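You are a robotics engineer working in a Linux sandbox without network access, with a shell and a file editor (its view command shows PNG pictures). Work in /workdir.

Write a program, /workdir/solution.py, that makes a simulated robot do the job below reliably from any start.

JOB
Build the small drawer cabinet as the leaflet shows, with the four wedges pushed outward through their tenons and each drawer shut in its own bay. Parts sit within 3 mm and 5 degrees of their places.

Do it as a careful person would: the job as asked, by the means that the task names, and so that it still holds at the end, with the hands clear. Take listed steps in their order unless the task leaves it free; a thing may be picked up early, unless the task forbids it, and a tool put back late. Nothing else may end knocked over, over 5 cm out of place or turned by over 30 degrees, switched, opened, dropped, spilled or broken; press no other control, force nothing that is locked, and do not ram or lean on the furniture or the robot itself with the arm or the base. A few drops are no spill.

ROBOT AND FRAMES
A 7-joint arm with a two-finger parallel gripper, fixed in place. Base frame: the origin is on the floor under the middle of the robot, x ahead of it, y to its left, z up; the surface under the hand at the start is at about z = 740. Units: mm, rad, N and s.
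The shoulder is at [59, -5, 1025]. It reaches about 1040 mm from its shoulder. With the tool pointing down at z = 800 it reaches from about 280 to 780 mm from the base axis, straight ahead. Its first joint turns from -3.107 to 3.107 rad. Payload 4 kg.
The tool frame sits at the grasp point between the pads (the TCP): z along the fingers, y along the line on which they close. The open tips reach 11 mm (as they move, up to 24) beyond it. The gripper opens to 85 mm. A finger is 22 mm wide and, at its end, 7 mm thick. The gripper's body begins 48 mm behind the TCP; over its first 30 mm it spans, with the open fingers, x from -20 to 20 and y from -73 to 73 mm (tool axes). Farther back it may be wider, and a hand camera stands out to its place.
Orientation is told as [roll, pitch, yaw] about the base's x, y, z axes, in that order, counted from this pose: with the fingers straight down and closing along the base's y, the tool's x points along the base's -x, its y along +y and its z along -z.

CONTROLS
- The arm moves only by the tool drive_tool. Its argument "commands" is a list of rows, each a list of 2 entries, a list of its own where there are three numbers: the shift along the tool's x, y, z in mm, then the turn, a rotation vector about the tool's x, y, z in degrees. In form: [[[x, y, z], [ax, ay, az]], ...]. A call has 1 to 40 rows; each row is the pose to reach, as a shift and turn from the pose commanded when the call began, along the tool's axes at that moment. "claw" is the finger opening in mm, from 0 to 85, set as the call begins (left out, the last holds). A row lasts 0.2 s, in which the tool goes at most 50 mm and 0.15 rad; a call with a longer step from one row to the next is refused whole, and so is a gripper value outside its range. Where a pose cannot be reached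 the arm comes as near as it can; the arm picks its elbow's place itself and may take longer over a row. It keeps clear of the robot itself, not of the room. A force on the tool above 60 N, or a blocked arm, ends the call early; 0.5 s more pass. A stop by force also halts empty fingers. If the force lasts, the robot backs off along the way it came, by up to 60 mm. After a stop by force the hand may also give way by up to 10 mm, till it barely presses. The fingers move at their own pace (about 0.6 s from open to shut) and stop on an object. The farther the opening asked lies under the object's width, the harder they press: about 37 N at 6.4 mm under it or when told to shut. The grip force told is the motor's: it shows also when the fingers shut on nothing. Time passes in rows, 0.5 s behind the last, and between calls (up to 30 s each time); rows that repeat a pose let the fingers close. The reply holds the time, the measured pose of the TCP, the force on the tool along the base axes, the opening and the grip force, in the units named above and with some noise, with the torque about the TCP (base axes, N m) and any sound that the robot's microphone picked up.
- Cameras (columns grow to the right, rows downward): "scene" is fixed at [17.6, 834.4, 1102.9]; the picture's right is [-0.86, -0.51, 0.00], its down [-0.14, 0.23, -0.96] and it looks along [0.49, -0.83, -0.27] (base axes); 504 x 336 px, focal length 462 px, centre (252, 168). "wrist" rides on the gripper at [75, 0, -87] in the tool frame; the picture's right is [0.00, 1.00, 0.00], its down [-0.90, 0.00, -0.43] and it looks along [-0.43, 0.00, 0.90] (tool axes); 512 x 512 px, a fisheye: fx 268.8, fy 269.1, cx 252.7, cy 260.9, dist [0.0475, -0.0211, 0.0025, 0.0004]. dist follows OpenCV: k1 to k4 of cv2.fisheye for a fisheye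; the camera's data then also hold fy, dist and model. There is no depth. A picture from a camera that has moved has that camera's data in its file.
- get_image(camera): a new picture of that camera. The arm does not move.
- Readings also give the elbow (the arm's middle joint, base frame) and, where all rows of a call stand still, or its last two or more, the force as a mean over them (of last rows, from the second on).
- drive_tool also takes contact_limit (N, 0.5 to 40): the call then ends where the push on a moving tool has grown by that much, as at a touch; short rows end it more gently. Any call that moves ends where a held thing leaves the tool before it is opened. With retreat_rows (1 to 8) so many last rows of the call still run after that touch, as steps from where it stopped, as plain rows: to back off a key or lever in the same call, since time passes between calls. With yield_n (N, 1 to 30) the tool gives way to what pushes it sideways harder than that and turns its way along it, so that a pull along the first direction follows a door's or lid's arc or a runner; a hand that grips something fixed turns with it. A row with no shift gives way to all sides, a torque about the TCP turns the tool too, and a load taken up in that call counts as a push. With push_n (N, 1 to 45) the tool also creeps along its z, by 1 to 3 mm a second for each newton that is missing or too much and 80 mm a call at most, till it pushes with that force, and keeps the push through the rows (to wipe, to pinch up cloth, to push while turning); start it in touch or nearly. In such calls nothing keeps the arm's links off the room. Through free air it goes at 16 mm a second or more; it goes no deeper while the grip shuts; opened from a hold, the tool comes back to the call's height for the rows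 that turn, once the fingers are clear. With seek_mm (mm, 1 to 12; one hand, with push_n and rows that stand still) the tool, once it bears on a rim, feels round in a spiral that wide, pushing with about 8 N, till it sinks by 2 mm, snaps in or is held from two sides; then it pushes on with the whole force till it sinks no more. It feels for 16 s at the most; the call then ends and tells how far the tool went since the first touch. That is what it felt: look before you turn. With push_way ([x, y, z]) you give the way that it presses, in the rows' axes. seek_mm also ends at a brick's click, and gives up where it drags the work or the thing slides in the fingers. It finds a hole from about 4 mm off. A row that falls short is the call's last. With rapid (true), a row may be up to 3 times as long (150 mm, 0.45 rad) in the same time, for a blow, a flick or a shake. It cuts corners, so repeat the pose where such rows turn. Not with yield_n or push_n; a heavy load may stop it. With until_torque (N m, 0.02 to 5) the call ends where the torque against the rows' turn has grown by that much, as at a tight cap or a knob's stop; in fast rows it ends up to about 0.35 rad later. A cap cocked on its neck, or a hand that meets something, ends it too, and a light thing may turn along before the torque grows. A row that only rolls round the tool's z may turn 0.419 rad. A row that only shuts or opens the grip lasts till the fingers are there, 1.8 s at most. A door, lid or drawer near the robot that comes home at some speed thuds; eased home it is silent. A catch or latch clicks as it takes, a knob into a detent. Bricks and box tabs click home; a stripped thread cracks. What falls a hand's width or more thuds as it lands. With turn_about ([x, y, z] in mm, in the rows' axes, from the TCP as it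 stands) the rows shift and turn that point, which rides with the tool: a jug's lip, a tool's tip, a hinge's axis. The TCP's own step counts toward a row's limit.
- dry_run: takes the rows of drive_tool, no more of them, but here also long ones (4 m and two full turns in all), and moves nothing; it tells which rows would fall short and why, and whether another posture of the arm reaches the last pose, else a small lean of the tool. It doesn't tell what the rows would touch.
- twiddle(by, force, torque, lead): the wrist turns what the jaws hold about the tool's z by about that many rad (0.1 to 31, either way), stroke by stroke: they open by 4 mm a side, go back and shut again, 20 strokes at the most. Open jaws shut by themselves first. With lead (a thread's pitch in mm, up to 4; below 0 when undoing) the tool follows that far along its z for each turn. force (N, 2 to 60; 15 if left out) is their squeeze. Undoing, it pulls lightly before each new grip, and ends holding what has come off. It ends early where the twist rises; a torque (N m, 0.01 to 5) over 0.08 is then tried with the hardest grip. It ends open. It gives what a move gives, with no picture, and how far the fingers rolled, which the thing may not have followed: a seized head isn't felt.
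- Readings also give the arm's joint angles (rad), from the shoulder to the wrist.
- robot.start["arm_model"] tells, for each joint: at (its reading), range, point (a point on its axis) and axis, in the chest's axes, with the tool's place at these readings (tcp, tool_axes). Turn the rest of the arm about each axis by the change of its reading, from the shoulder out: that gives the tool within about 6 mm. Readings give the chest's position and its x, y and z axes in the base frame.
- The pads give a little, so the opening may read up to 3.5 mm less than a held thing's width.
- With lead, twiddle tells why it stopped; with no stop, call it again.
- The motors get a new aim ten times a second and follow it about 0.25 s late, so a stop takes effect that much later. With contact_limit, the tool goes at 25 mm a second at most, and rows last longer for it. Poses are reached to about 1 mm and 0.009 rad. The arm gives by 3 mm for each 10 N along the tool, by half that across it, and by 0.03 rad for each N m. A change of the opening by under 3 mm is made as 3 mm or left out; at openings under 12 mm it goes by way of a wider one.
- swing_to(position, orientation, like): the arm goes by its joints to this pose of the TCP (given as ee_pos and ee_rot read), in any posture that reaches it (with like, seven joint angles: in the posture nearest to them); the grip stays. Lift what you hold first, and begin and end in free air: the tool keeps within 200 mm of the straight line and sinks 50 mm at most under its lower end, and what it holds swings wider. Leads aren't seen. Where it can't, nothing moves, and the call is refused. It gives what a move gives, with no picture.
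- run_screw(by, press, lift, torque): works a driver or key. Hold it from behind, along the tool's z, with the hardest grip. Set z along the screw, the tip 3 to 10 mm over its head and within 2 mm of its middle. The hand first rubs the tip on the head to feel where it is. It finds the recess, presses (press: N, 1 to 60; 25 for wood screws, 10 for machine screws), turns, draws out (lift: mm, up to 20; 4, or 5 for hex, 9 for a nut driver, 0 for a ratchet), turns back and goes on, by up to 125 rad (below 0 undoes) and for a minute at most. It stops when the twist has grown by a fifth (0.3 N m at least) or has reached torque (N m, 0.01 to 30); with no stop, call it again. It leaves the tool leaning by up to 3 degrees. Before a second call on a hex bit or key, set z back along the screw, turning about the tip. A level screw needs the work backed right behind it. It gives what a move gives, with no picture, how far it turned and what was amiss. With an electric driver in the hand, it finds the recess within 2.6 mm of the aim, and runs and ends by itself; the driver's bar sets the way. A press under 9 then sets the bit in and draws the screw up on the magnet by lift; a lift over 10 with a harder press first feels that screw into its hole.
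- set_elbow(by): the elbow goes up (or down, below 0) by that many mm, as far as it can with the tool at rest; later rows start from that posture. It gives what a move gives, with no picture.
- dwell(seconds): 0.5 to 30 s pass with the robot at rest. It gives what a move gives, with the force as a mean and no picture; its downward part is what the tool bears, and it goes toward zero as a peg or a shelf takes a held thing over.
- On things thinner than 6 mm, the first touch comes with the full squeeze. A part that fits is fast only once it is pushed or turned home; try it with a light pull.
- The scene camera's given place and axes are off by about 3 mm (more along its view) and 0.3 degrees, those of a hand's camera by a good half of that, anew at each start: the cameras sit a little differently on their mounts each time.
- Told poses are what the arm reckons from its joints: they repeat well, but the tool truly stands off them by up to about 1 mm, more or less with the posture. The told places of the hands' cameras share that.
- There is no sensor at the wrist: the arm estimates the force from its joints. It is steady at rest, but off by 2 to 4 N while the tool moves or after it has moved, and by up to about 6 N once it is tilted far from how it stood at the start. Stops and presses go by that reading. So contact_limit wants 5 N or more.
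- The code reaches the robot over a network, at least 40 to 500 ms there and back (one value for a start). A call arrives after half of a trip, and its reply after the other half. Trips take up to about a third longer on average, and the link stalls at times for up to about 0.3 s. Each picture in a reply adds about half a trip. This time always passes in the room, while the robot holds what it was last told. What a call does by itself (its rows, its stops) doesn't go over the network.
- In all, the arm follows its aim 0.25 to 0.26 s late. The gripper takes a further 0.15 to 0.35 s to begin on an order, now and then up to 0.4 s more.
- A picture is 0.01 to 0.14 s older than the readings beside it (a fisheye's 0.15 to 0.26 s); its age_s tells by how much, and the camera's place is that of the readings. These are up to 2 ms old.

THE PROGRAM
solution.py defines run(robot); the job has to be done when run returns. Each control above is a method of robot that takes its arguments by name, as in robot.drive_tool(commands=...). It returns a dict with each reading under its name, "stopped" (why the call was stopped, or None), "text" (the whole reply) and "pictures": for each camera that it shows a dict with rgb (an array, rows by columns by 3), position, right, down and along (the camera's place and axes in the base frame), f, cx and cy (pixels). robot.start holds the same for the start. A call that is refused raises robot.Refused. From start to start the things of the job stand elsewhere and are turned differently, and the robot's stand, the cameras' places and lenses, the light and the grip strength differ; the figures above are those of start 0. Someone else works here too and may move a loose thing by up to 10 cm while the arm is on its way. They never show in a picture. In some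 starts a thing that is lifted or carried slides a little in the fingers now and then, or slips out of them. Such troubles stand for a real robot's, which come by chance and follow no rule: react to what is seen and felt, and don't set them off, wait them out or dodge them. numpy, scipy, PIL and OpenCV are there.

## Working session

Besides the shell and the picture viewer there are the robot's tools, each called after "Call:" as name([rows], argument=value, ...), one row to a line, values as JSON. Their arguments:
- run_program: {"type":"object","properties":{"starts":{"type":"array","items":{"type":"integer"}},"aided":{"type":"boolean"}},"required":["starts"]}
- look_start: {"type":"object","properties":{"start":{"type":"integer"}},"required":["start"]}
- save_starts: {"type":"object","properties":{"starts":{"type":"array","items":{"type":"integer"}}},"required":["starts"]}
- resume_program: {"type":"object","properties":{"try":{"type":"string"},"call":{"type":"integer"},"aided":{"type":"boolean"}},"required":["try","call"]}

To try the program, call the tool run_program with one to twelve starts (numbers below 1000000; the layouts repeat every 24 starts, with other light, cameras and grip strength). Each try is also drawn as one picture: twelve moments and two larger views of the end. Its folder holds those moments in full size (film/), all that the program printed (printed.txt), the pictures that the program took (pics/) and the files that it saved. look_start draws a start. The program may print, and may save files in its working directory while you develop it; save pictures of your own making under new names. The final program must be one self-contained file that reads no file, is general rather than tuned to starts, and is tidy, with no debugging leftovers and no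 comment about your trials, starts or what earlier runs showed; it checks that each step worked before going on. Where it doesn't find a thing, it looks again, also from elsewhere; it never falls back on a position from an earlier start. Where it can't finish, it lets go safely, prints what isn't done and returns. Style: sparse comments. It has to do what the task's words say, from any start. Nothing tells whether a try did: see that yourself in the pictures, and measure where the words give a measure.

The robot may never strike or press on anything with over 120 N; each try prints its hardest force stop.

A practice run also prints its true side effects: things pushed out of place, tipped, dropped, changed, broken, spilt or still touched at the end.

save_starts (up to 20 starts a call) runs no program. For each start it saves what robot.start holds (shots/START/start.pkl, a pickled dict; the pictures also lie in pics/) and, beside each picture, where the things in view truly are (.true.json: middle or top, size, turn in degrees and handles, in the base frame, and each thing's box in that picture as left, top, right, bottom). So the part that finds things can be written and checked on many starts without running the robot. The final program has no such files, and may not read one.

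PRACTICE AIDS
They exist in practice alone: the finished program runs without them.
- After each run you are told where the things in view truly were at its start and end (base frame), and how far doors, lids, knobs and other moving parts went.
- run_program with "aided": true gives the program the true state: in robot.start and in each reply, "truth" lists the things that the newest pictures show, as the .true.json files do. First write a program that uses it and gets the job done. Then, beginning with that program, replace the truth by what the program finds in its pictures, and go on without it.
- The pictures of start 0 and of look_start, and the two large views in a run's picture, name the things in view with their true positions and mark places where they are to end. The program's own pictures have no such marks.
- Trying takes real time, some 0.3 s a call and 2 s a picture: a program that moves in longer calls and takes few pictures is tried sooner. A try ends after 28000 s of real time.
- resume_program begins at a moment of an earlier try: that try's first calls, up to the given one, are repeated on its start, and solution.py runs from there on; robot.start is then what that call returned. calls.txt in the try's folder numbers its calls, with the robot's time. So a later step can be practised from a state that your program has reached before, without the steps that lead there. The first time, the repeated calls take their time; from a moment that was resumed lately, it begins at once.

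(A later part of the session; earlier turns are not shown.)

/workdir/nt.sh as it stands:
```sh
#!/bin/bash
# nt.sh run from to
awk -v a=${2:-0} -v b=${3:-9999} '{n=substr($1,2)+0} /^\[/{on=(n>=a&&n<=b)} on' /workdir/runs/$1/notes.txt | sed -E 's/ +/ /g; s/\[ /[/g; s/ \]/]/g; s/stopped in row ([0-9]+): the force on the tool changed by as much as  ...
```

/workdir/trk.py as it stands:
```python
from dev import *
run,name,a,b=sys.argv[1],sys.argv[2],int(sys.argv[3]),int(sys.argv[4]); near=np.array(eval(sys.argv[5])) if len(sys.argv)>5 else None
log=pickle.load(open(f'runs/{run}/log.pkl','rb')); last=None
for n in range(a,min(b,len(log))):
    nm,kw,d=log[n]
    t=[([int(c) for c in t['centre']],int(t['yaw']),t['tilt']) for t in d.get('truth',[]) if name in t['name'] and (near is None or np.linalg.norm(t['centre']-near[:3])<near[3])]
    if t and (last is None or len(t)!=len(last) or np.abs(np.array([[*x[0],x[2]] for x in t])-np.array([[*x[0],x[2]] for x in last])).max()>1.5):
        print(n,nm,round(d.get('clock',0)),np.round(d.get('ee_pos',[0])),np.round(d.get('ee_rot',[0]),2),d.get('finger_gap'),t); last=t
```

```bash
cd /workdir && for s in 14 19 2 10; do echo "== $s"; grep -E "LEANS|MISS|TROUBLE|REDO|SLID|FAILED|SKEW.*[1-9]|CHECKPOINT" runs/037_start$s/notes.txt | sed -E 's/^\[([0-9]+) [0-9]+\]/\1/; s/CHECKPOINT ([0-9]+) calls.*/C\1/; s/([0-9]\.[0-9])[0-9]+/\1/g' | cut -c1-70 | tr '\n' ';'; echo; done; ./r trk.py 037_start2 side 0 500 | tail -12
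```

```text
== 14
56 C0;74 C1;93 C2;130 C3;138 SKEW [0, -3];152 REDO;158 SKEW [0, -1.5];169 C4;177 SKEW [0, 3];191 REDO;210 C5;234 C6;241 SKEW [0, -2.5];251 TROUBLE the lower divider hangs too low in the fingers ['build', ';298 C7;318 C8;326 SKEW [0, 3];337 C9;344 SKEW [-2.0, 0];358 C10;
== 19
44 C0;63 C1;84 C2;108 C3;117 SKEW [0, -3];130 REDO;136 SKEW [0, -1.5];147 C4;155 SKEW [0, 3];168 REDO;189 REDO;196 SKEW [0, -2.5];208 C5;229 C6;250 C7;272 C8;281 SKEW [0, 3];292 C9;299 SKEW [-2.0, 0];312 C10;
== 2
40 C0;73 C1;94 C2;116 LEANS left side 0.6 4.0;119 LEANS left side 0.6 3.8;119 C3;136 SKEW [0, -3];149 REDO;155 SKEW [0, -1.5];167 C4;174 SKEW [0, 3];187 REDO;206 C5;228 C6;236 SKEW [0, -2.5];248 C7;256 TROUBLE the shelf has slipped out ['build', 'lift', 'check_grip'];292 MISS False 0.1;306 MISS False 6.4;319 MISS False -0.5;339 C8;361 REDO;367 SKEW [0, 3];381 REDO;400 REDO;406 SKEW [0, 3];410 MISS False 0.0;428 REDO;438 MISS False -0.2;451 TROUBLE the upper divider does not sit in its place ['build', 'sec;455 C9;462 SKEW [-2.0, 0];470 MISS True 7.0;488 C10;
== 10
26 C0;59 C1;77 C2;103 C3;112 SKEW [0, -3];126 REDO;133 SKEW [0, -1.5];144 C4;152 SKEW [0, 3];166 REDO;188 REDO;191 TROUBLE the divider has moved ['build', 'secure', 'take'];214 REDO;221 SKEW [0, -2.5];232 C5;254 C6;273 C7;293 C8;301 SKEW [0, 3];312 C9;319 SKEW [-2.0, 0];333 C10;
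306 drive_tool 708 [464. 178. 897.] [-0.    0.01  2.66] 5.6 [([457, 363, 850], -32, 0), ([636, 249, 851], -32, 1)]
317 drive_tool 784 [479. 221. 898.] [-0.    0.    2.58] 5.6 [([457, 363, 850], -32, 0), ([634, 250, 850], -32, 0)]
369 drive_tool 904 [546. 307. 930.] [ 0.    0.03 -2.14] 8.7 [([459, 365, 852], -32, 1), ([636, 252, 852], -32, 1)]
372 drive_tool 910 [544. 306. 911.] [ 0.    0.03 -2.14] 8.7 [([457, 363, 850], -32, 0), ([635, 250, 850], -32, 0)]
408 drive_tool 986 [544. 308. 932.] [ 0.   -0.02 -2.13] 8.7 [([459, 367, 853], -32, 3), ([637, 254, 853], -32, 3)]
411 drive_tool 990 [540. 300. 941.] [ 0.   -0.02 -2.13] 8.7 [([457, 364, 851], -32, 0), ([635, 250, 851], -32, 0)]
417 drive_tool 1002 [545. 308. 932.] [-0.   -0.02 -2.13] 8.7 [([459, 368, 853], -32, 3), ([637, 254, 853], -32, 3)]
422 drive_tool 1010 [544. 308. 915.] [-0.   -0.02 -2.14] 17.1 [([457, 363, 850], -33, 0), ([635, 250, 850], -32, 0)]
436 drive_tool 1042 [543. 304. 931.] [-0.    0.03 -2.14] 8.7 [([458, 365, 851], -33, 1), ([635, 252, 851], -32, 1)]
438 drive_tool 1045 [537. 296. 940.] [ 0.    0.03 -2.14] 8.7 [([457, 363, 850], -33, 0), ([635, 250, 850], -32, 0)]
444 drive_tool 1058 [543. 304. 932.] [ 0.    0.03 -2.13] 8.7 [([458, 365, 851], -33, 1), ([636, 252, 851], -32, 1)]
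449 drive_tool 1066 [541. 302. 910.] [ 0.    0.02 -2.14] 17.1 [([457, 364, 850], -33, 0), ([635, 250, 850], -32, 0)]
```

```bash
cd /workdir && W=200 ./nt.sh 037_start2 347 455 | grep -E "pushed|seated|REDO|SKEW|gripped|follow divider|MISS" | cut -c1-190; ./r trk.py 037_start2 divider 345 455 "(545,305,910,45)" | cut -c1-140
```

```text
[347 854] SKEW [0, 0]
[354 867] pushed False F [-1.7 -3.4 9.7] missing [-0.01 0.07 -6.85] lean [-0.03 -0.19 0.] err [-1.3 -1.3 5.3] -1 t0
[358 876] seated upper divider 0.67 0.72 142 [0.48 0.47 -0.29 -0.13 0.15 0.12] [0.75 0.18 0.55 -1.26 0.48 0.67] err [-1.6 -1.1 -0.5] -0 t0
[361 886] seated upper divider 0.75 0.74 99 [0.56 0.84 -0.23 -0.18 0.15 0.18] [1.07 -0.35 2.78 -2.08 1.18 0.82] err [-2.2 -0.9 -0.5] -0 t0
[361 886] REDO
[363 891] follow divider 0.72 56 [-1.68 1.46 -0.01 -0 -0 -0.78] err [-1.3 0.8 2.2] -0 t0
[365 896] gripped divider gap 8.7 off [0.06 0.14 0.74 -0.17 -0.11 -0.19] F [0.9 1.4 0.1]
[367 900] SKEW [0, 3]
[374 910] pushed True F [-2.1 -2.2 6.7] missing [0.63 -1.08 -3.46] lean [0.11 -0.2 -0.] err [-1.3 0.6 1.9] 0 t0
[378 918] seated upper divider 0.7 0.74 133 [0.18 0.67 0.02 -0.3 0.09 0.01] [0.67 0.22 1.13 -1.31 0.36 0.5] err [-1.7 -0.9 -0.5] 1 t0
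[381 927] seated upper divider 0.77 0.72 101 [0.33 0.64 0 -0.1 0.01 -0.01] [0.81 -0.3 3.42 -2.37 1.31 0.79] err [-1.9 -0.7 -0.5] 1 t0
[381 927] REDO
[383 933] follow divider 0.77 57 [-2.13 1.21 -0.01 -0 -0 -0.99] err [-1.6 1.3 2.9] 0 t0
[385 938] gripped divider gap 8.7 off [-0.08 0.29 0.4 0 -0.11 -0.08] F [1.2 -0.5 0.5]
[387 941] SKEW [0, 0]
[394 951] pushed True F [-2.1 -0.5 4.6] missing [0.46 -0.58 -3.84] lean [0.04 -0.06 -0.] err [-0.7 0.5 2.5] -0 t1
[398 960] seated upper divider 0.66 0.72 128 [0.23 0.7 -0.08 -0.29 0.17 0.18] [2.68 -0.93 8.46 3.39 -1.34 -1.57] err [-1.1 -0.7 -0.5] -0 t0
[400 967] seated upper divider 0.69 0.7 111 [0.23 0.06 0.3 0.06 -0.08 0.04] [0.3 -7.19 2.99 1.04 1.3 -0.13] err [-1.3 -0.9 -0.5] -0 t0
[400 967] REDO
[402 973] follow divider 0.58 70 [-1.63 3.8 -0 -0 -0 0.22] err [-4 -3.8 2.6] -0 t0
[404 978] gripped divider gap 8.7 off [-0.37 0.39 -0.12 -0.11 0 -0.17] F [0.8 -0.7 0.6]
[406 982] SKEW [0, 3]
[410 986] MISS False 0.05693646400161581
[422 1008] pushed True F [-3.9 -3.5 10.1] missing [0.56 -1.19 -5.93] lean [-0.2 -0.17 0.] err [-4.5 -3.9 2.6] -0 t3
[426 1017] seated upper divider 0.71 0.77 129 [-0.04 -2.49 -0.76 -0.1 0.23 -0.34] [0.54 -4.35 0.01 -1.8 0.22 0.19] err [0.1 3.2 -0.5] 0 t0
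[428 1024] seated upper divider 0.72 0.82 105 [0.11 -2.26 -0.6 -0.18 0.27 -0.36] [0.16 -4.13 -1.03 -2.06 0.07 -0.03] err [-0.2 3.2 -0.5] 1 t0
[428 1024] REDO
[430 1030] follow divider 0.81 68 [0.16 -2.04 -0 0 -0 -1.01] err [-2.8 -1.4 -1.5] -0 t0
[432 1035] gripped divider gap 8.7 off [0.06 -0.21 0.03 0.11 -0.29 -0.11] F [0.5 0.2 0.1]
[434 1038] SKEW [0, 0]
[438 1042] MISS False -0.2559738010340125
[449 1063] pushed True F [-1.1 -3.3 3.4] missing [0.64 1.59 -1.35] lean [0.06 -0.19 -0.01] err [-2.7 -1.7 -0.8] -0 t2
[455 1076] seated upper divider 0.72 0.73 140 [0.1 0.28 -0.08 -0.27 0.09 -0.08] [0.37 -0.27 0.45 -1.07 0.18 0.24] err [-1.6 -0.5 -0.5] 1 t0
347 drive_tool 859 [538. 295. 940.] [ 0.    0.   -2.14] 8.7 [([539, 296, 915], -33, 1)]
349 drive_tool 861 [543. 305. 931.] [ 0.   -0.   -2.14] 8.7 [([544, 306, 906], -33, 2)]
352 drive_tool 867 [544. 305. 915.] [ 0.    0.   -2.14] 8.7 [([545, 306, 891], -32, 0)]
365 drive_tool 898 [543. 306. 931.] [ 0.   -0.   -2.13] 8.7 [([544, 306, 909], -32, 0)]
366 drive_tool 900 [538. 298. 939.] [ 0.   -0.   -2.13] 8.7 [([539, 298, 918], -32, 0)]
367 drive_tool 901 [538. 298. 938.] [ 0.    0.04 -2.14] 8.7 [([540, 299, 917], -33, 2)]
369 drive_tool 904 [546. 307. 930.] [ 0.    0.03 -2.14] 8.7 [([547, 308, 909], -33, 2)]
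372 drive_tool 910 [544. 306. 911.] [ 0.    0.03 -2.14] 8.7 [([545, 306, 891], -33, 0)]
385 drive_tool 940 [542. 307. 932.] [ 0.   -0.   -2.14] 8.7 [([543, 307, 910], -33, 0)]
386 drive_tool 941 [537. 298. 940.] [ 0.   -0.   -2.14] 8.7 [([538, 298, 918], -33, 0)]
387 drive_tool 943 [537. 295. 940.] [ 0.    0.04 -2.14] 8.7 [([538, 297, 918], -32, 2)]
389 drive_tool 945 [542. 305. 932.] [ 0.    0.04 -2.14] 8.7 [([544, 306, 910], -32, 2)]
392 drive_tool 951 [543. 305. 913.] [ 0.    0.04 -2.14] 8.7 [([544, 306, 891], -32, 1)]
404 drive_tool 980 [540. 302. 931.] [ 0.    0.   -2.13] 8.7 [([544, 307, 909], -32, 0)]
405 drive_tool 982 [534. 295. 939.] [ 0.    0.   -2.13] 8.7 [([538, 299, 917], -32, 0)]
406 drive_tool 983 [539. 300. 939.] [ 0.   -0.02 -2.14] 8.7 [([543, 304, 917], -33, 1)]
408 drive_tool 986 [544. 308. 932.] [ 0.   -0.02 -2.13] 8.7 [([548, 312, 910], -32, 1)]
411 drive_tool 990 [540. 300. 941.] [ 0.   -0.02 -2.13] 8.7 [([543, 304, 918], -32, 1)]
417 drive_tool 1002 [545. 308. 932.] [-0.   -0.02 -2.13] 8.7 [([548, 312, 909], -32, 1)]
420 drive_tool 1008 [544. 307. 915.] [-0.   -0.02 -2.14] 8.7 [([548, 312, 893], -32, 3)]
422 drive_tool 1010 [544. 308. 915.] [-0.   -0.02 -2.14] 17.1 [([543, 302, 891], -33, 0)]
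432 drive_tool 1037 [539. 300. 932.] [-0.   -0.   -2.15] 8.7 [([542, 303, 913], -33, 0)]
433 drive_tool 1038 [534. 291. 940.] [-0.   -0.   -2.15] 8.7 [([537, 294, 922], -33, 0)]
434 drive_tool 1040 [536. 295. 940.] [ 0.    0.03 -2.14] 8.7 [([539, 299, 922], -33, 2)]
436 drive_tool 1042 [543. 304. 931.] [-0.    0.03 -2.14] 8.7 [([546, 307, 913], -32, 2)]
438 drive_tool 1045 [537. 296. 940.] [ 0.    0.03 -2.14] 8.7 [([540, 300, 922], -32, 2)]
442 drive_tool 1055 [537. 295. 940.] [ 0.    0.03 -2.13] 8.7 [([540, 298, 922], -32, 2)]
444 drive_tool 1058 [543. 304. 932.] [ 0.    0.03 -2.13] 8.7 [([546, 308, 914], -32, 2)]
447 drive_tool 1063 [542. 303. 910.] [ 0.    0.03 -2.13] 8.7 [([545, 306, 892], -32, 2)]
449 drive_tool 1066 [541. 302. 910.] [ 0.    0.02 -2.14] 17.1 [([545, 306, 891], -33, 0)]
```

```bash
cd /workdir && ls && wc -l src/* && cat src/g_job*
```

```text
base0.py
base1.py
build.py
carries.py
debug.py
dev.py
dr.sh
ed.py
ev.py
fin.py
gr.sh
leaf.py
lib0.py
mk.sh
mont.py
mv.py
nt.sh
pics
r
rel.py
rs.sh
runs
shots
solution.py
src
start0
tab.py
tmp
tr.py
trk.py
two.sh
   403 src/a_geom.py
   211 src/b_see.py
   367 src/c_find.py
   328 src/d_arm.py
   417 src/e_plan.py
   467 src/f_hand.py
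   453 src/g_job.py
  2646 total


# ---------------------------------------------------------------- the job

# how far a part that was let go may lie from its seat: along and about its own axes
LEEWAY = {'divider': ((2, 6, 7), (7, 1.5, 1.5)), 'back': ((1.5, 1.5, 12), (1, 1, 0.5)),
          'top': ((1.5, 1.5, 10), (4, 3, 0.5))}

Fitted = namedtuple('Fitted', 'thing grip turn')


class Builder(Worker):
    def __init__(self, robot):
        super().__init__(robot)
        self.done, self.fitted, self.seat, self.plan = 0, {}, SEATS[0], None
        self.site, self.view, self.sight, self.agrees, self.hitched, self.askew = None, None, 0.0, True, False, []

    def seat_for(self, thing):
        return [seat for seat in (*SEATS, self.seat) if seat.kind == thing.kind][-1]

    def fetch(self, thing, site):
        """Lays a thing where it is in no one's way and can be taken to its seat, or a step nearer to that."""
        spot = self.layout.spot(thing, self.seat_for(thing), site)
        if not spot:
            way_out = not thing.racked and self.layout.way_out(thing)
            if not way_out:
                raise Trouble(f'there is no way to move the {thing.kind} on')
            self.drag(thing, *way_out)
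            return self.inspect(thing)
        T, grip = spot
        note('fetch', thing.kind, pose(inv(self.layout.room) @ thing.T), pose(inv(self.layout.room) @ T), tool_state(thing.T @ grip.T), grip.width)  # dbg
        self.carry(thing, grip, T)

    def clear_away(self, things, site):
        for thing in things:
            self.inspect(thing)
            self.fetch(thing, site)

    def place_plinth(self):
        layout, plinth = self.layout, self.layout.cabinet
        self.update()
        self.inspect(plinth)
        if not layout.fallen(plinth) and layout.site_price(plinth.T) + layout.hindrance(plinth.T) < 14:
            return
        _, site, grip = layout.site()
        if grip is None:
            raise Trouble('there is no good place for the plinth')
        note('site', pose(inv(layout.room) @ site))  # dbg
        crowd = [thing for thing in layout.trapped(site) if layout.can_pick(thing, layout.solids(thing))]
        if crowd:
            self.clear_away(crowd, site)
            self.inspect(plinth)
        self.carry(plinth, grip, site)
        self.inspect(plinth)
        if layout.fallen(plinth):
            raise Trouble('the plinth does not lie flat')

    def lay_out(self):
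        """Fetches the loose parts that the cabinet would hem in later."""
        layout, site = self.layout, self.layout.cabinet.T
        self.update()
        for thing in [t for t in layout.things if not t.racked and t is not layout.cabinet]:
            seat = self.seat_for(thing)
            if seat is not self.seat and not layout.can_pick(thing, layout.later(thing, site, seat)):
                if layout.spot(thing, seat, site):
                    self.clear_away([thing], site)

    def choose(self, seat):
        """The thing for a seat, looked at from near by, with the grip and the turn to put it in with."""
        layout, site = self.layout, self.layout.cabinet.T
        loose = [t for t in layout.things if not t.racked and t is not layout.cabinet]
        crowd = layout.crowd(layout.way_in(site, seat), 6, layout.cabinet) + [t for t in loose if layout.fallen(t)]
        queue = [t for t in crowd if t.kind == seat.kind] or layout.queue(seat.kind, site)
        thing = min(queue, key=lambda t: (layout.cheapest(t.T, site, seat, layout.solids(t)) == np.inf,
                                          not layout.can_pick(t, layout.solids(t))))
        self.clear_away([t for t in dict.fromkeys(crowd) if t is not thing], site)
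        for _ in range(6):
            self.inspect(thing)
            plans = layout.plans(thing.T, site, seat, layout.solids(thing))
            if plans:
                return Fitted(thing, *plans[0][1:])
            T = thing.T if thing.racked else None
            if not thing.racked and layout.cheapest(None, site, seat, layout.solids(thing)) < np.inf:
                self.fetch(thing, site)
                continue
            blockers = [t for t in loose if t is not thing
                        and layout.cheapest(T, site, seat, layout.solids(thing, t)) < np.inf]
            if not blockers and layout.cheapest(T, site, seat, layout.solids(thing, *loose)) < np.inf:
                blockers = sorted((t for t in loose if t is not thing),
                                  key=lambda t: np.linalg.norm(t.centre - (site @ seat.T if T is None else T)[:3, 3]))
            if blockers:
                self.clear_away(blockers[:1], site)
            else:
                self.fetch(thing, site)
        raise Trouble(f'the {seat.name} is out of reach')

    def see_cabinet(self, view):
        """Measures the cabinet in a close picture. Tells whether it is about where it was."""
        cabinet = self.layout.cabinet
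        cover = self.layout.cover(cabinet)
        fit = Fit([view], cabinet.shape, cabinet.T, spread(0.9, 0.9, 0.3, 0, 0, 0.25), cover, (0, 0, 0), False)
        wide = Fit([view], cabinet.shape, cabinet.T, spread(13, 13, 0.3, 0, 0, 4), cover, (0, 0, 0))
        note('cabinet', round(fit.score, 2), round(wide.score, 2), fit.count, pose(inv(cabinet.T) @ fit.T)[[0, 1, 2, 5]], pose(inv(cabinet.T) @ wide.T)[[0, 1, 5]], versus(cabinet, fit.T))  # dbg
        if fit.count < 60:
            return True
        near = np.less(apart(cabinet.T, wide.T), (3.5, 1.2)).all()
        if near and wide.count > 200 and wide.score > max(0.55, fit.score + 0.1):
            fit, cabinet.T = wide, level(wide.T, cabinet.T)
        if fit.score < max(0.3, 0.7 * wide.score):
            return False
        self.site = fit.T
        return True

    def overlook(self, thing, earlier=(), side=(0, -0.6, 0.8)):
        """Measures the cabinet from the front and above, looking at one of its parts."""
        cabinet = self.layout.cabinet
        view = self.watch(thing, 250, earlier, side=cabinet.T[:3, :3] @ side)
        cover = self.layout.cover(cabinet)
        fit = Fit([view], cabinet.shape, cabinet.T, spread(10, 10, 0, 0, 0, 3), cover, (0, 0, 0))
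        note('overlook', round(fit.score, 2), fit.count, pose(inv(cabinet.T) @ fit.T)[[0, 1, 5]], versus(cabinet, fit.T))  # dbg
        if fit.score < (0.31 if np.less(apart(cabinet.T, fit.T), (2.5, 0.8)).all() else 0.4):
            starts = [cabinet.T @ frame((x, y, 0), yaw) for x, y, yaw in grid(*[span(-100, 100, 40)] * 2, (-14, 0, 14))]
            fit = max((Fit([view], cabinet.shape, T, spread(22, 22, 0, 0, 0, 8), cover, (0, 0, 0)) for T in starts),
                      key=lambda fit: fit.score * (fit.count > 100))
            if fit.score < 0.4:
                raise Trouble('the cabinet is not where it was')
        cabinet.T = self.site = fit.T
        self.review(view, thing, self.held, cabinet)
        self.askew = self.leaning_sides(view) if self.done <= TOP.index and TOP.index not in self.fitted else []
        return view

    def leaning_sides(self, view):
        """The seats and poses of the sides that lean in their mortises."""
        cabinet, built, found = self.layout.cabinet, SEATS[:self.done], []
        for seat in built[:2]:
            rest = Thing('plinth', cabinet.T, assembly(other for other in built if other is not seat))
            cover, limits = self.layout.cover(cabinet) + rest.boxes(), spread(1, 1, 0.5, 0.1, 1.2, 0.2)
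            fits = [Fit([view], SHAPES[seat.kind], cabinet.T @ nudged(seat.T, spread(ry=lean)), limits, cover, (0, 0, 0))
                    for lean in (0, -3.5, 3.5)]
            fit = max(fits, key=lambda fit: fit.score)
            if fit.score > 0.48 and fit.count > 100 and lean_of(fit.T) > 1.8:
                note('LEANS', seat.name, fit.score, lean_of(fit.T))  # dbg
                found.append((seat, fit.T))
        return found

    def straighten(self):
        """Sets the sides upright that lean."""
        arm, layout = self.arm, self.layout
        for seat, T in self.askew:
            side = Thing(seat.kind, layout.cabinet.T @ seat.T)
            for _, grip in sorted(layout.picks(side, layout.solids()), key=lambda pick: pick[0])[:1]:
                leaning, upright = T @ grip.T, side.T @ grip.T
                self.go(shifted(leaning, 45 * Z), [leaning, upright], grip.opening)
                if arm.drive(line(arm.aim, leaning, 5) + [leaning], contact_limit=12.0):
                    arm.claw(0)
                    arm.move(upright, 3)
                    arm.claw(grip.opening)
                arm.move(shifted(arm.aim, 45 * Z), 15)
        if self.askew:
            self.overlook(layout.cabinet)
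        if self.askew:
            raise Trouble('a side does not stand upright')

    def measure(self):
        """Looks at the held part and the cabinet."""
        self.check_grip()
        self.view = self.arm.look()
        self.sight = self.see_held(self.view)
        self.agrees = self.see_cabinet(self.view)

    def tool_for(self, T):
        """The tool's pose with the held part at a pose in the plinth's frame."""
        return self.site @ T @ frame(yaw=self.plan.turn) @ inv(self.hold)

    def slope(self):
        """By how many mm the held part's right end is higher than its middle."""
        return 105 * (inv(self.site) @ self.arm.tool @ self.hold @ frame(yaw=self.plan.turn))[2, 0]

    def square_wedge(self, seat):
        """Lays the held wedge on the top and grips it afresh, so that it lies flat."""
        arm = self.arm
        low = self.tool_for(shifted(seat.T, seat.ready))
        arm.move(shifted(low, 12 * Z), 12)
        arm.drive(line(arm.aim, low, 3) + [low], contact_limit=7.0)
        self.check_grip()
        T = arm.tool @ self.hold
        arm.claw(release_opening(self.grip))
        T = level(T, self.site @ seat.T)
        arm.drive([T @ self.grip.T] * 2)
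        arm.claw(0)
        self.hold = self.gripped = pinched(self.grip, arm.tool, T)

    def push(self, seat, poses, step, limit):
        """Takes the held part through poses in the plinth's frame. Returns how far it stays short of the last."""
        arm = self.arm
        lean = (arm.tool - arm.aim)[:3, :3] @ self.hold[:3, 3]
        stops = [arm.aim] + [shifted(self.tool_for(T), -lean) for T in poses]
        rows = [T for A, B in zip(stops, stops[1:]) for T in line(A, B, step)]
        through = arm.drive(rows + rows[-1:], contact_limit=limit)
        self.measure()
        missing = (poses[-1] - inv(self.site) @ self.held.T)[:3, 3]
        note('pushed', through, 'F', arm.force, 'missing', missing, 'lean', lean, versus(self.held))  # dbg
        return missing @ seat.way

    def enter(self, seat, offset, trust):
        """One go at the seat, from where the part waits. Tells whether it went in."""
        arm, poses = self.arm, [shifted(T, offset) for T in entry_poses(seat)]
        self.measure()
        if not (self.agrees or trust):
            return False
        if seat.kind == 'wedge':
            self.square_wedge(seat)
        arm.move(self.tool_for(poses[0]), 14)
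        self.measure()
        if self.has_slid(self.view):
            note('SLID')  # dbg
            self.droop = 15.0
            raise Trouble(f'the {seat.name} has slid in the fingers')
        if not (self.agrees or trust):
            return False
        arm.move(self.tool_for(poses[0]), 8)
        note('ready', seat.name, pose(inv(self.tool_for(poses[0])) @ arm.tool), 'F', arm.force)  # dbg
        sight, trust = self.sight, trust or seat.way[2]
        if poses[1:]:
            short = self.push(seat, poses[1:], 2.0, 9.0)
            if seat.kind == 'back' and self.sight < 0.6 * sight:
                self.droop = 15.0
                raise Trouble('the back has turned in the fingers')
            if short > 3 or not (self.agrees or trust) or seat is TOP and abs(self.slope()) > 2.8:
                return False
        short = self.push(seat, [shifted(seat.T, seat.free + 1.2 * seat.way)], 4.5 if poses[1:] else 2.0, 12.0)
        self.hitched = seat.kind == 'divider' and short > 3
        if self.hitched and short > 11:
            self.droop = short + 8
            raise Trouble(f'the {seat.name} hangs too low in the fingers')
        return short < (9 if seat.kind in EDGE_ON else 3) and (self.agrees or trust)

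    def back_out(self, seat):
        """Draws the hand back along the way in, to where the part waits. A top that slopes would jam on the tenons."""
        arm, axes = self.arm, self.site[:3, :3]
        if seat is TOP and abs(self.slope()) > 2.8:
            T = arm.tool @ self.hold
            arm.move(level(T, shifted(T, Z * abs(self.slope()))) @ inv(self.hold), 2)
        offset = (inv(self.site) @ arm.tool @ self.hold - seat.T)[:3, 3]
        depth = (offset - seat.ready) @ seat.way
        if depth > 0.5:
            arm.move(shifted(arm.aim, -axes @ seat.way * depth), 6)
        if np.linalg.norm(offset - seat.wait) > 6:
            arm.move(shifted(arm.aim, axes @ (seat.wait - seat.ready)), 14)

    def put_in(self, seat, bias=0 * Z):
        """Tries the held part in its seat, a little to each side where it doesn't go in at once."""
        cabinet, across, trust = self.layout.cabinet, np.cross(seat.way, Y if seat.kind == 'wedge' else X), False
        for a, b in [(0, 0), (0, 0), (0, 0), (1, 1), (-1, -1), (1, -1), (-1, 1)][:3 if seat.kind in EDGE_ON else 7]:
            self.site = cabinet.T
            then = [self.tool_for(T) for T in (entry_poses(seat)[0], shifted(seat.T, seat.free + seat.way))]
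            hand = np.vstack([moved_balls(T, gripper_balls(self.grip.width)) for T in then])
            note('room', self.layout.solids(self.held).clearance(hand))  # dbg
            if self.layout.solids(self.held).clearance(hand) < -3:
                raise Trouble(f'the {seat.name} lies too crooked in the fingers')
            self.go(self.tool_for(shifted(seat.T, seat.wait)), then)
            try:
                if self.enter(seat, bias + 0.9 * (a * across + b * np.cross(across, seat.way)), trust):
                    return self.release(seat)
            except Trouble:
                if self.gripping():
                    self.back_out(seat)
                    self.arm.move(shifted(self.arm.aim, Z * self.droop), 12)
                raise
            note('MISS', self.agrees, self.slope())  # dbg
            if seat is TOP and abs(self.slope()) > 1.5:
                # a side gives way outward only, so the top is caught at the end that it lies away from
                bias = np.clip(bias + 1.1 * np.sign(self.slope()) * X, -3.3, 3.3)
            self.back_out(seat)
            if seat is TOP or not (self.agrees and seat.way[2]):
                before = cabinet.T
                self.overlook(cabinet)
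                trust = not self.agrees and apart(before, cabinet.T, seat.T[:3, 3])[0] < 2.5
                if self.askew:
                    raise Trouble('a side leans')
        raise Trouble(f'the {seat.name} does not go in')

    def release(self, seat):
        ways = {'shelf': (0, -14, 44), 'back': (0, 0, 72), **dict.fromkeys(DRAWERS, (0, -40, 30))}
        way = ways.get(seat.kind, Z * max(self.grip.away[2], 45))
        self.fitted[seat.index], self.held.racked = self.plan, False
        self.let_go(self.site[:3, :3] @ way)

    def shut(self, thing, seat):
        """Pushes a drawer or a shelf home with the fingertips."""
        layout, arm = self.layout, self.arm
        site = layout.cabinet.T
        out = min(0.0, (inv(site) @ thing.T)[1, 3] - seat.T[1, 3])
        for grip in layout.pushers(site, seat, layout.solids(thing)):
            start, end = (site @ seat.T @ shifted(grip.T, Y * y) for y in (out - 24, 0.8))
            if self.reach(start, [end], grip.width):
                note('shut', tool_state(grip.T), grip.width, out)  # dbg
                arm.drive(line(arm.aim, end, 4) + [end], contact_limit=14.0)
                arm.move(shifted(end, -35 * site[:3, 1]), 12)
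                thing.T = site @ seat.T
                return
        raise Trouble(f'the {seat.name} cannot be pushed home')

    def is_seated(self, seat):
        """Looks whether a part sits in its place. One that two pictures show elsewhere gets that pose."""
        (thing, _, turn), views, along = self.fitted[seat.index], [], np.abs(seat.way @ seat.T[:3, :3])
        side = (-0.55 if seat.T[0, 3] > 0 else 0.55, -0.4, 0.75) if seat.kind == 'divider' else (0, -0.6, 0.8)
        shifts, turns = LEEWAY.get(seat.kind, (1.5 + 9 * along, (1, 1, 1)))
        for _ in range(2):
            views.append(self.overlook(thing, views, side))
            site, cover = self.layout.cabinet.T, self.layout.cover(thing)
            home = site @ seat.T @ frame(yaw=turn)
            fit = Fit(views[-1:], thing.shape, home, spread(1, 1, 1, 0.7, 0.7, 0.7), cover, coarse=False)
            loose = Fit(views[-1:], thing.shape, shifted(home, -5 * site[:3, :3] @ seat.way),
                        spread(*shifts, *turns), cover)
            note('seated', seat.name, round(fit.score, 2), round(loose.score, 2), fit.count, pose(inv(home) @ fit.T), pose(inv(home) @ loose.T), versus(thing, home))  # dbg
            alike = loose.score < fit.score + 0.12 or np.less(apart(home, loose.T), 2.2).all()
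            if fit.score > 0.33 and alike and not self.hitched:
                thing.T = home
                return True
        if loose.score < 0.36:
            thing.lost = True
            raise Trouble(f'the {seat.name} has left its place')
        thing.T = loose.T
        return False

    def secure(self, seat):
        """Sees to it that a part which was put in sits in its place."""
        thing, grip, _ = self.plan = self.fitted[seat.index]
        for _ in range(4):
            out = apart(thing.T, self.layout.cabinet.T @ seat.T)[0]
            if out < 12 and self.is_seated(seat):
                return
            note('REDO' if out < 12 else 'open')  # dbg
            if seat.kind in PUSHED:
                self.shut(thing, seat)
            else:
                # a divider that stands on the rim of its groove leans the way that it has to go
                lean = (inv(self.layout.cabinet.T) @ thing.T)[1, 2] * (seat.kind == 'divider')
                self.take(thing, grip._replace(opening=release_opening(grip)), squared=True)
                del self.fitted[seat.index]
                self.back_out(seat)
                self.put_in(seat, np.clip(25 * lean, -1.2, 1.2) * Y)
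        raise Trouble(f'the {seat.name} does not sit in its place')

    def build(self, seat):
        layout, self.seat = self.layout, seat
        if seat.index not in self.fitted:
            self.straighten()
            self.lay_out()
            thing, grip, turn = self.plan = self.choose(seat)
            note('==', seat.name, tool_state(thing.T @ grip.T), grip.opening, turn)  # dbg
            self.take(thing, grip)
            self.lift()
            self.put_in(seat)
        self.secure(seat)
        layout.things.remove(self.plan.thing)
        self.done = len(self.fitted)
        layout.cabinet.shape = STAGES[self.done]

    def recheck(self, seat):
        """Looks again at a part that may have crept out since it was put in."""
        layout, (thing, _, turn) = self.layout, self.fitted[seat.index]
        thing.T = seat_pose(layout.cabinet.T, seat, turn, 0 * Z)
        layout.things.append(thing)
        layout.cabinet.shape = assembly(other for other in SEATS if other is not seat)
        self.insist(self.build, seat)

    def slots(self, thing):
        """The free places in the rack that a part fits in, and places on its way into the seat."""
        poses, seat = super().slots(thing), self.seat
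        if self.plan and self.plan.thing is thing:
            poses += [seat_pose(self.layout.cabinet.T, seat, self.plan.turn, -seat.way * depth)
                      for depth in span(0, -seat.ready @ seat.way - 4, 7)[:1 if seat.way[2] else None]]
        return poses

    def in_rack(self, thing, T):
        return lean_of(T) < 10 and any(apart(T, slot)[0] < 25 for slot in super().slots(thing))

    def put_back(self):
        """Gets the held part out of the hand, onto the table or into the rack."""
        thing, layout = self.held, self.layout
        thing.T = self.arm.tool @ self.hold
        spot = thing.kind in ('divider', 'wedge', *PUSHED) and layout.spot(thing, self.seat_for(thing), layout.cabinet.T, self.grip)
        if not (spot and self.set_down(spot[0])):
            self.set_down(thing.origin)
        thing.racked = self.in_rack(thing, thing.T)

    def recover(self):
        """After a step that failed: gets the hand empty, and finds out where things are."""
        if self.gripping():
            self.put_back()
        elif self.held:
            self.held.T, self.held.lost = self.arm.tool @ self.hold, True
            self.unwind()
            self.held = None
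        thing = self.plan and self.plan.thing
        if thing and thing.lost:
            self.inspect(thing)
            self.fitted.pop(self.seat.index, None)
            if thing.racked and not self.in_rack(thing, thing.T):
                self.fitted[self.seat.index], thing.racked = self.plan, False
        self.update()
        if self.layout.cabinet.shape is not SHAPES['plinth'] or not self.layout.fallen(self.layout.cabinet):
            self.overlook(self.layout.cabinet)

    def insist(self, step, *args):
        for attempt in range(8):
            try:
                if attempt and step != self.survey:
                    self.recover()
                return step(*args)
            except (Trouble, self.arm.robot.Refused) as trouble:
                note('TROUBLE', trouble, [l.split()[-1] for l in traceback.format_exc().splitlines() if l.startswith('  File')][1:])  # dbg
                reason = str(trouble)
        raise Failure(reason)

    def prepare(self):
        if resumed(self): return  # dbg
        self.calibrate()
        self.insist(self.survey)
        experiment(self)  # dbg
        self.insist(self.place_plinth)

    def work(self):
        self.prepare()
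        while self.done < len(SEATS):
            if checkpoint(self): return  # dbg
            self.insist(self.build, SEATS[self.done])
        if checkpoint(self): return  # dbg
        for seat in SEATS:
            if seat.kind in ('wedge', *PUSHED):
                self.recheck(seat)

    def withdraw(self):
        """Leaves nothing in the hand, and the hand clear of everything."""
        with contextlib.suppress(Trouble, self.arm.robot.Refused):
            if self.gripping():
                self.put_back()
        with contextlib.suppress(Trouble, self.arm.robot.Refused):
            if self.gripping():
                self.set_down(self.held.origin)
        self.unwind()


def run(robot):
    builder = Builder(robot)
    try:
        builder.work()
    except (Failure, Trouble, robot.Refused) as reason:
        note('FAILED', reason)  # dbg
        print(f'Stopped: {reason}. Not done:', ', '.join(seat.name for seat in SEATS[builder.done:]) or 'the last check')
    builder.withdraw()
```

```bash
cd /workdir && cp -r src tmp/src_037 && for d in runs/037_*; do echo $d; grep -E "^(.{0,14})(seated|pushed|REDO|==|TROUBLE)" $d/printed.txt | grep -A400 -m1 "== .*divider" | grep -v "shelf\|top" | cut -c1-210 | head -40; done
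```

```text
runs/037_start10
runs/037_start14
runs/037_start19
runs/037_start2
```

```bash
cd /workdir && head -c 600 runs/037_start2/printed.txt; echo; for d in runs/037_*; do echo $d; grep -E "seated.*divider|REDO" $d/printed.txt | cut -c1-230 | head -40; done
```

```text
runs/037_start10
runs/037_start14
runs/037_start19
runs/037_start2
```

```bash
cd /workdir && ls runs/037_start2 | head; cat nt.sh gr.sh; cat debug.py | head -80
```

```text
calls.txt
dump_266.pkl
dump_276.pkl
film
film.png
log.pkl
notes.txt
pics
printed.txt
solution.py
#!/bin/bash
# nt.sh run from to
awk -v a=${2:-0} -v b=${3:-9999} '{n=substr($1,2)+0} /^\[/{on=(n>=a&&n<=b)} on' /workdir/runs/$1/notes.txt | sed -E 's/ +/ /g; s/\[ /[/g; s/ \]/]/g; s/stopped in row ([0-9]+): the force on the tool changed by as much as was asked; the commanded pose now lies on the row.s line, as far along as the tool got/touch row \1/; s/([0-9])\. /\1 /g; s/ tilt / t/g' | grep -v '^ *~\|^ *File\|^ *\^' | cut -c1-${W:-220}
#!/bin/bash
# gr.sh batch: the drops and troubles of a batch, short
for d in /workdir/runs/$1_start${2:-*}; do echo "== $(basename $d)"; grep -E 'DROP|TROUBLE|examine|no route|no view|REFUSED|SLID|REDO|MISS|FAILED|left the tool.*xx|Error' $d/notes.txt | grep -v 'was stopped on its way' | sed -E "s/\['.*//; s/ +/ /g; s/([0-9])\. /\1 /g; s/\[ /[/g; s/ gap .*//" | awk '{k=$0; sub(/^\[[0-9]+ [0-9]+\] /,"",k); if(k!=p) print; p=k}' | cut -c1-${W:-130}; done


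# ---------------------------------------------------------------- debugging
import pickle, time, traceback, warnings
warnings.simplefilter('ignore')
np.set_printoptions(precision=2, suppress=True, linewidth=200)
REC = None
def pose(T): return np.r_[T[:3, 3], np.degrees(Rotation.from_matrix(T[:3, :3]).as_euler('xyz'))]
def note(*a):
    if REC is not None:
        s = '[%d %.0f] ' % (len(REC.log), max([d.get('clock', 0) for _, _, d in REC.log[-6:]])) + ' '.join(str(x) for x in a)
        REC.notes.append(s)
        if REC.echo: print(s)
class Recorder:
    def __init__(s, robot, echo=False):
        s.robot, s.start, s.Refused, s.log, s.notes, s.echo = robot, robot.start, robot.Refused, [], [], echo
        s.due, s.random = None, np.random.default_rng()
        s.keep('start', {}, robot.start)
    def keep(s, name, kw, d):
        e = dict(d); e['pictures'] = {c: {k: v for k, v in p.items() if k != 'rgb'} for c, p in (d.get('pictures') or {}).items()}
        s.log.append((name, kw, e))
    def __getattr__(s, name):
        def call(**kw):
            if name == 'drive_tool' and DROP and (d := s.dropped(kw)): return d
            try: d = getattr(s.robot, name)(**kw)
            except s.Refused as e:
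                s.log.append((name, kw, {'refused': str(e)})); note('REFUSED', e); raise
            s.keep(name, kw, d); return d
        return call
    def dropped(s, kw):
        b = BUILDER
        if b is None or not b.gripping(): s.due = None; return
        now = max(d.get('clock', 0) for _, _, d in s.log[-6:])
        if s.due is None:
            p = DROP.get(b.held.kind.split()[-1], 0) * 0.5 ** getattr(b.held, 'drops', 0)
            s.due = now + s.random.uniform(0.6, 7.5) if s.random.random() < p else np.inf
        k = max(1, int((s.due - now) / 0.2)) if s.due < np.inf else 999
        if k > len(kw['commands']) or 'contact_limit' in kw or 'claw' in kw: return
        b.held.drops = getattr(b.held, 'drops', 0) + 1; s.due = np.inf; still = [[[0, 0, 0], [0, 0, 0]]]
        for more in (dict(commands=kw['commands'][:k]), dict(commands=still, claw=min(85.0, b.grip.width + 8.0)), dict(commands=still * 2, claw=0.0)):
            d = s.robot.drive_tool(**more); s.keep('drive_tool', more, d)
        note('DROP', b.held.kind, np.round(d['ee_pos']), 'gap', d['finger_gap'])
        return dict(d, stopped='test: the held thing left the tool')
    def truth(s):
        return [d['truth'] for _, _, d in s.log if 'truth' in d]
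plain_run = run
def run(robot):
    global REC
    REC = Recorder(robot)
    if STATE is not None: REC.start = dict(STATE['start'], pictures={'wrist': STATE['wrist']})
    t = time.time(); c = time.process_time()
    try: plain_run(REC)
    except Exception: note(traceback.format_exc()); print(traceback.format_exc()[-150:])
    finally:
        note('wall %.0f cpu %.0f' % (time.time() - t, time.process_time() - c))
        pickle.dump(REC.log, open('log.pkl', 'wb')); open('notes.txt', 'w').write('\n'.join(REC.notes) + '\n')
LIMIT = 99
NAMES = {'plinth': ('cabinet plinth', 12), 'left side': ('left cabinet side', 86.5), 'right side': ('right cabinet side', 86.5), 'back': ('white back panel', 75.5), 'divider': ('brown divider', 24.5),
         'shelf': ('lipped shelf', 11.5), 'top': ('crested top board', 29), 'wedge': ('dark wedge', 8), **{d: (d, 20) for d in DRAWERS}}
def versus(thing, T=None):
    if REC is None or not REC.truth(): return ''
    T = thing.T if T is None else T; name, z = NAMES[thing.kind]; c = apply(T, (0, -8 if thing.kind in DRAWERS else 0, z))
    ts = [t for t in REC.truth()[-1] if t['name'] == name]
    if not ts: return ''
    t = min(ts, key=lambda t: np.linalg.norm(c - t['centre']))
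    if np.linalg.norm(c - t['centre']) > 30: return 'true?'
    return 'err %s %.0f tilt %s' % (np.round(c - t['centre'], 1), np.degrees(wrap(np.radians(yaw_of(T) + 90 * (thing.kind == 'wedge') - t['yaw']))), t['tilt'])
STATE = None
def checkpoint(b):
    L = b.layout
    plain = {k: v for k, v in vars(b).items() if k not in ('arm', 'chain', 'layout', 'finder', 'held', 'hold', 'grip', 'gripped', 'feet', 'fitted', 'plan', 'view', 'seat', 'askew')}
    plain['fitted'] = {k: (f.thing.kind, tuple(f.grip), f.turn) for k, f in b.fitted.items()}
    state = dict(wrist={k: v for k, v in REC.start['pictures']['wrist'].items() if k != 'rgb'}, start={k: v for k, v in REC.start.items() if k not in ('pictures', 'truth')} if STATE is None else STATE['start'], aim=b.arm.aim, mount=b.arm.mount, hand_eye=b.arm.hand_eye, finder=vars(b.finder),
                 room=L.room, walls=L.walls, furniture=L.furniture, things=[(t is L.cabinet, {k: v for k, v in vars(t).items() if k != 'shape'}) for t in L.things], plain=plain,
                 q=b.arm.q, gap=b.arm.gap, tool=b.arm.tool)
    calls = sum('refused' not in d for _, _, d in REC.log) - 1
    pickle.dump(state, open('state_%02d.pkl' % b.done, 'wb')); note('CHECKPOINT', b.done, 'calls', calls)
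    return b.done >= LIMIT
def restore(b, s):
    b.arm.aim, b.arm.hand_eye, b.arm.q, b.arm.gap, b.arm.tool = s['aim'], s['hand_eye'], s['q'], s['gap'], s['tool']; b.arm.mount[:] = s['mount']
```

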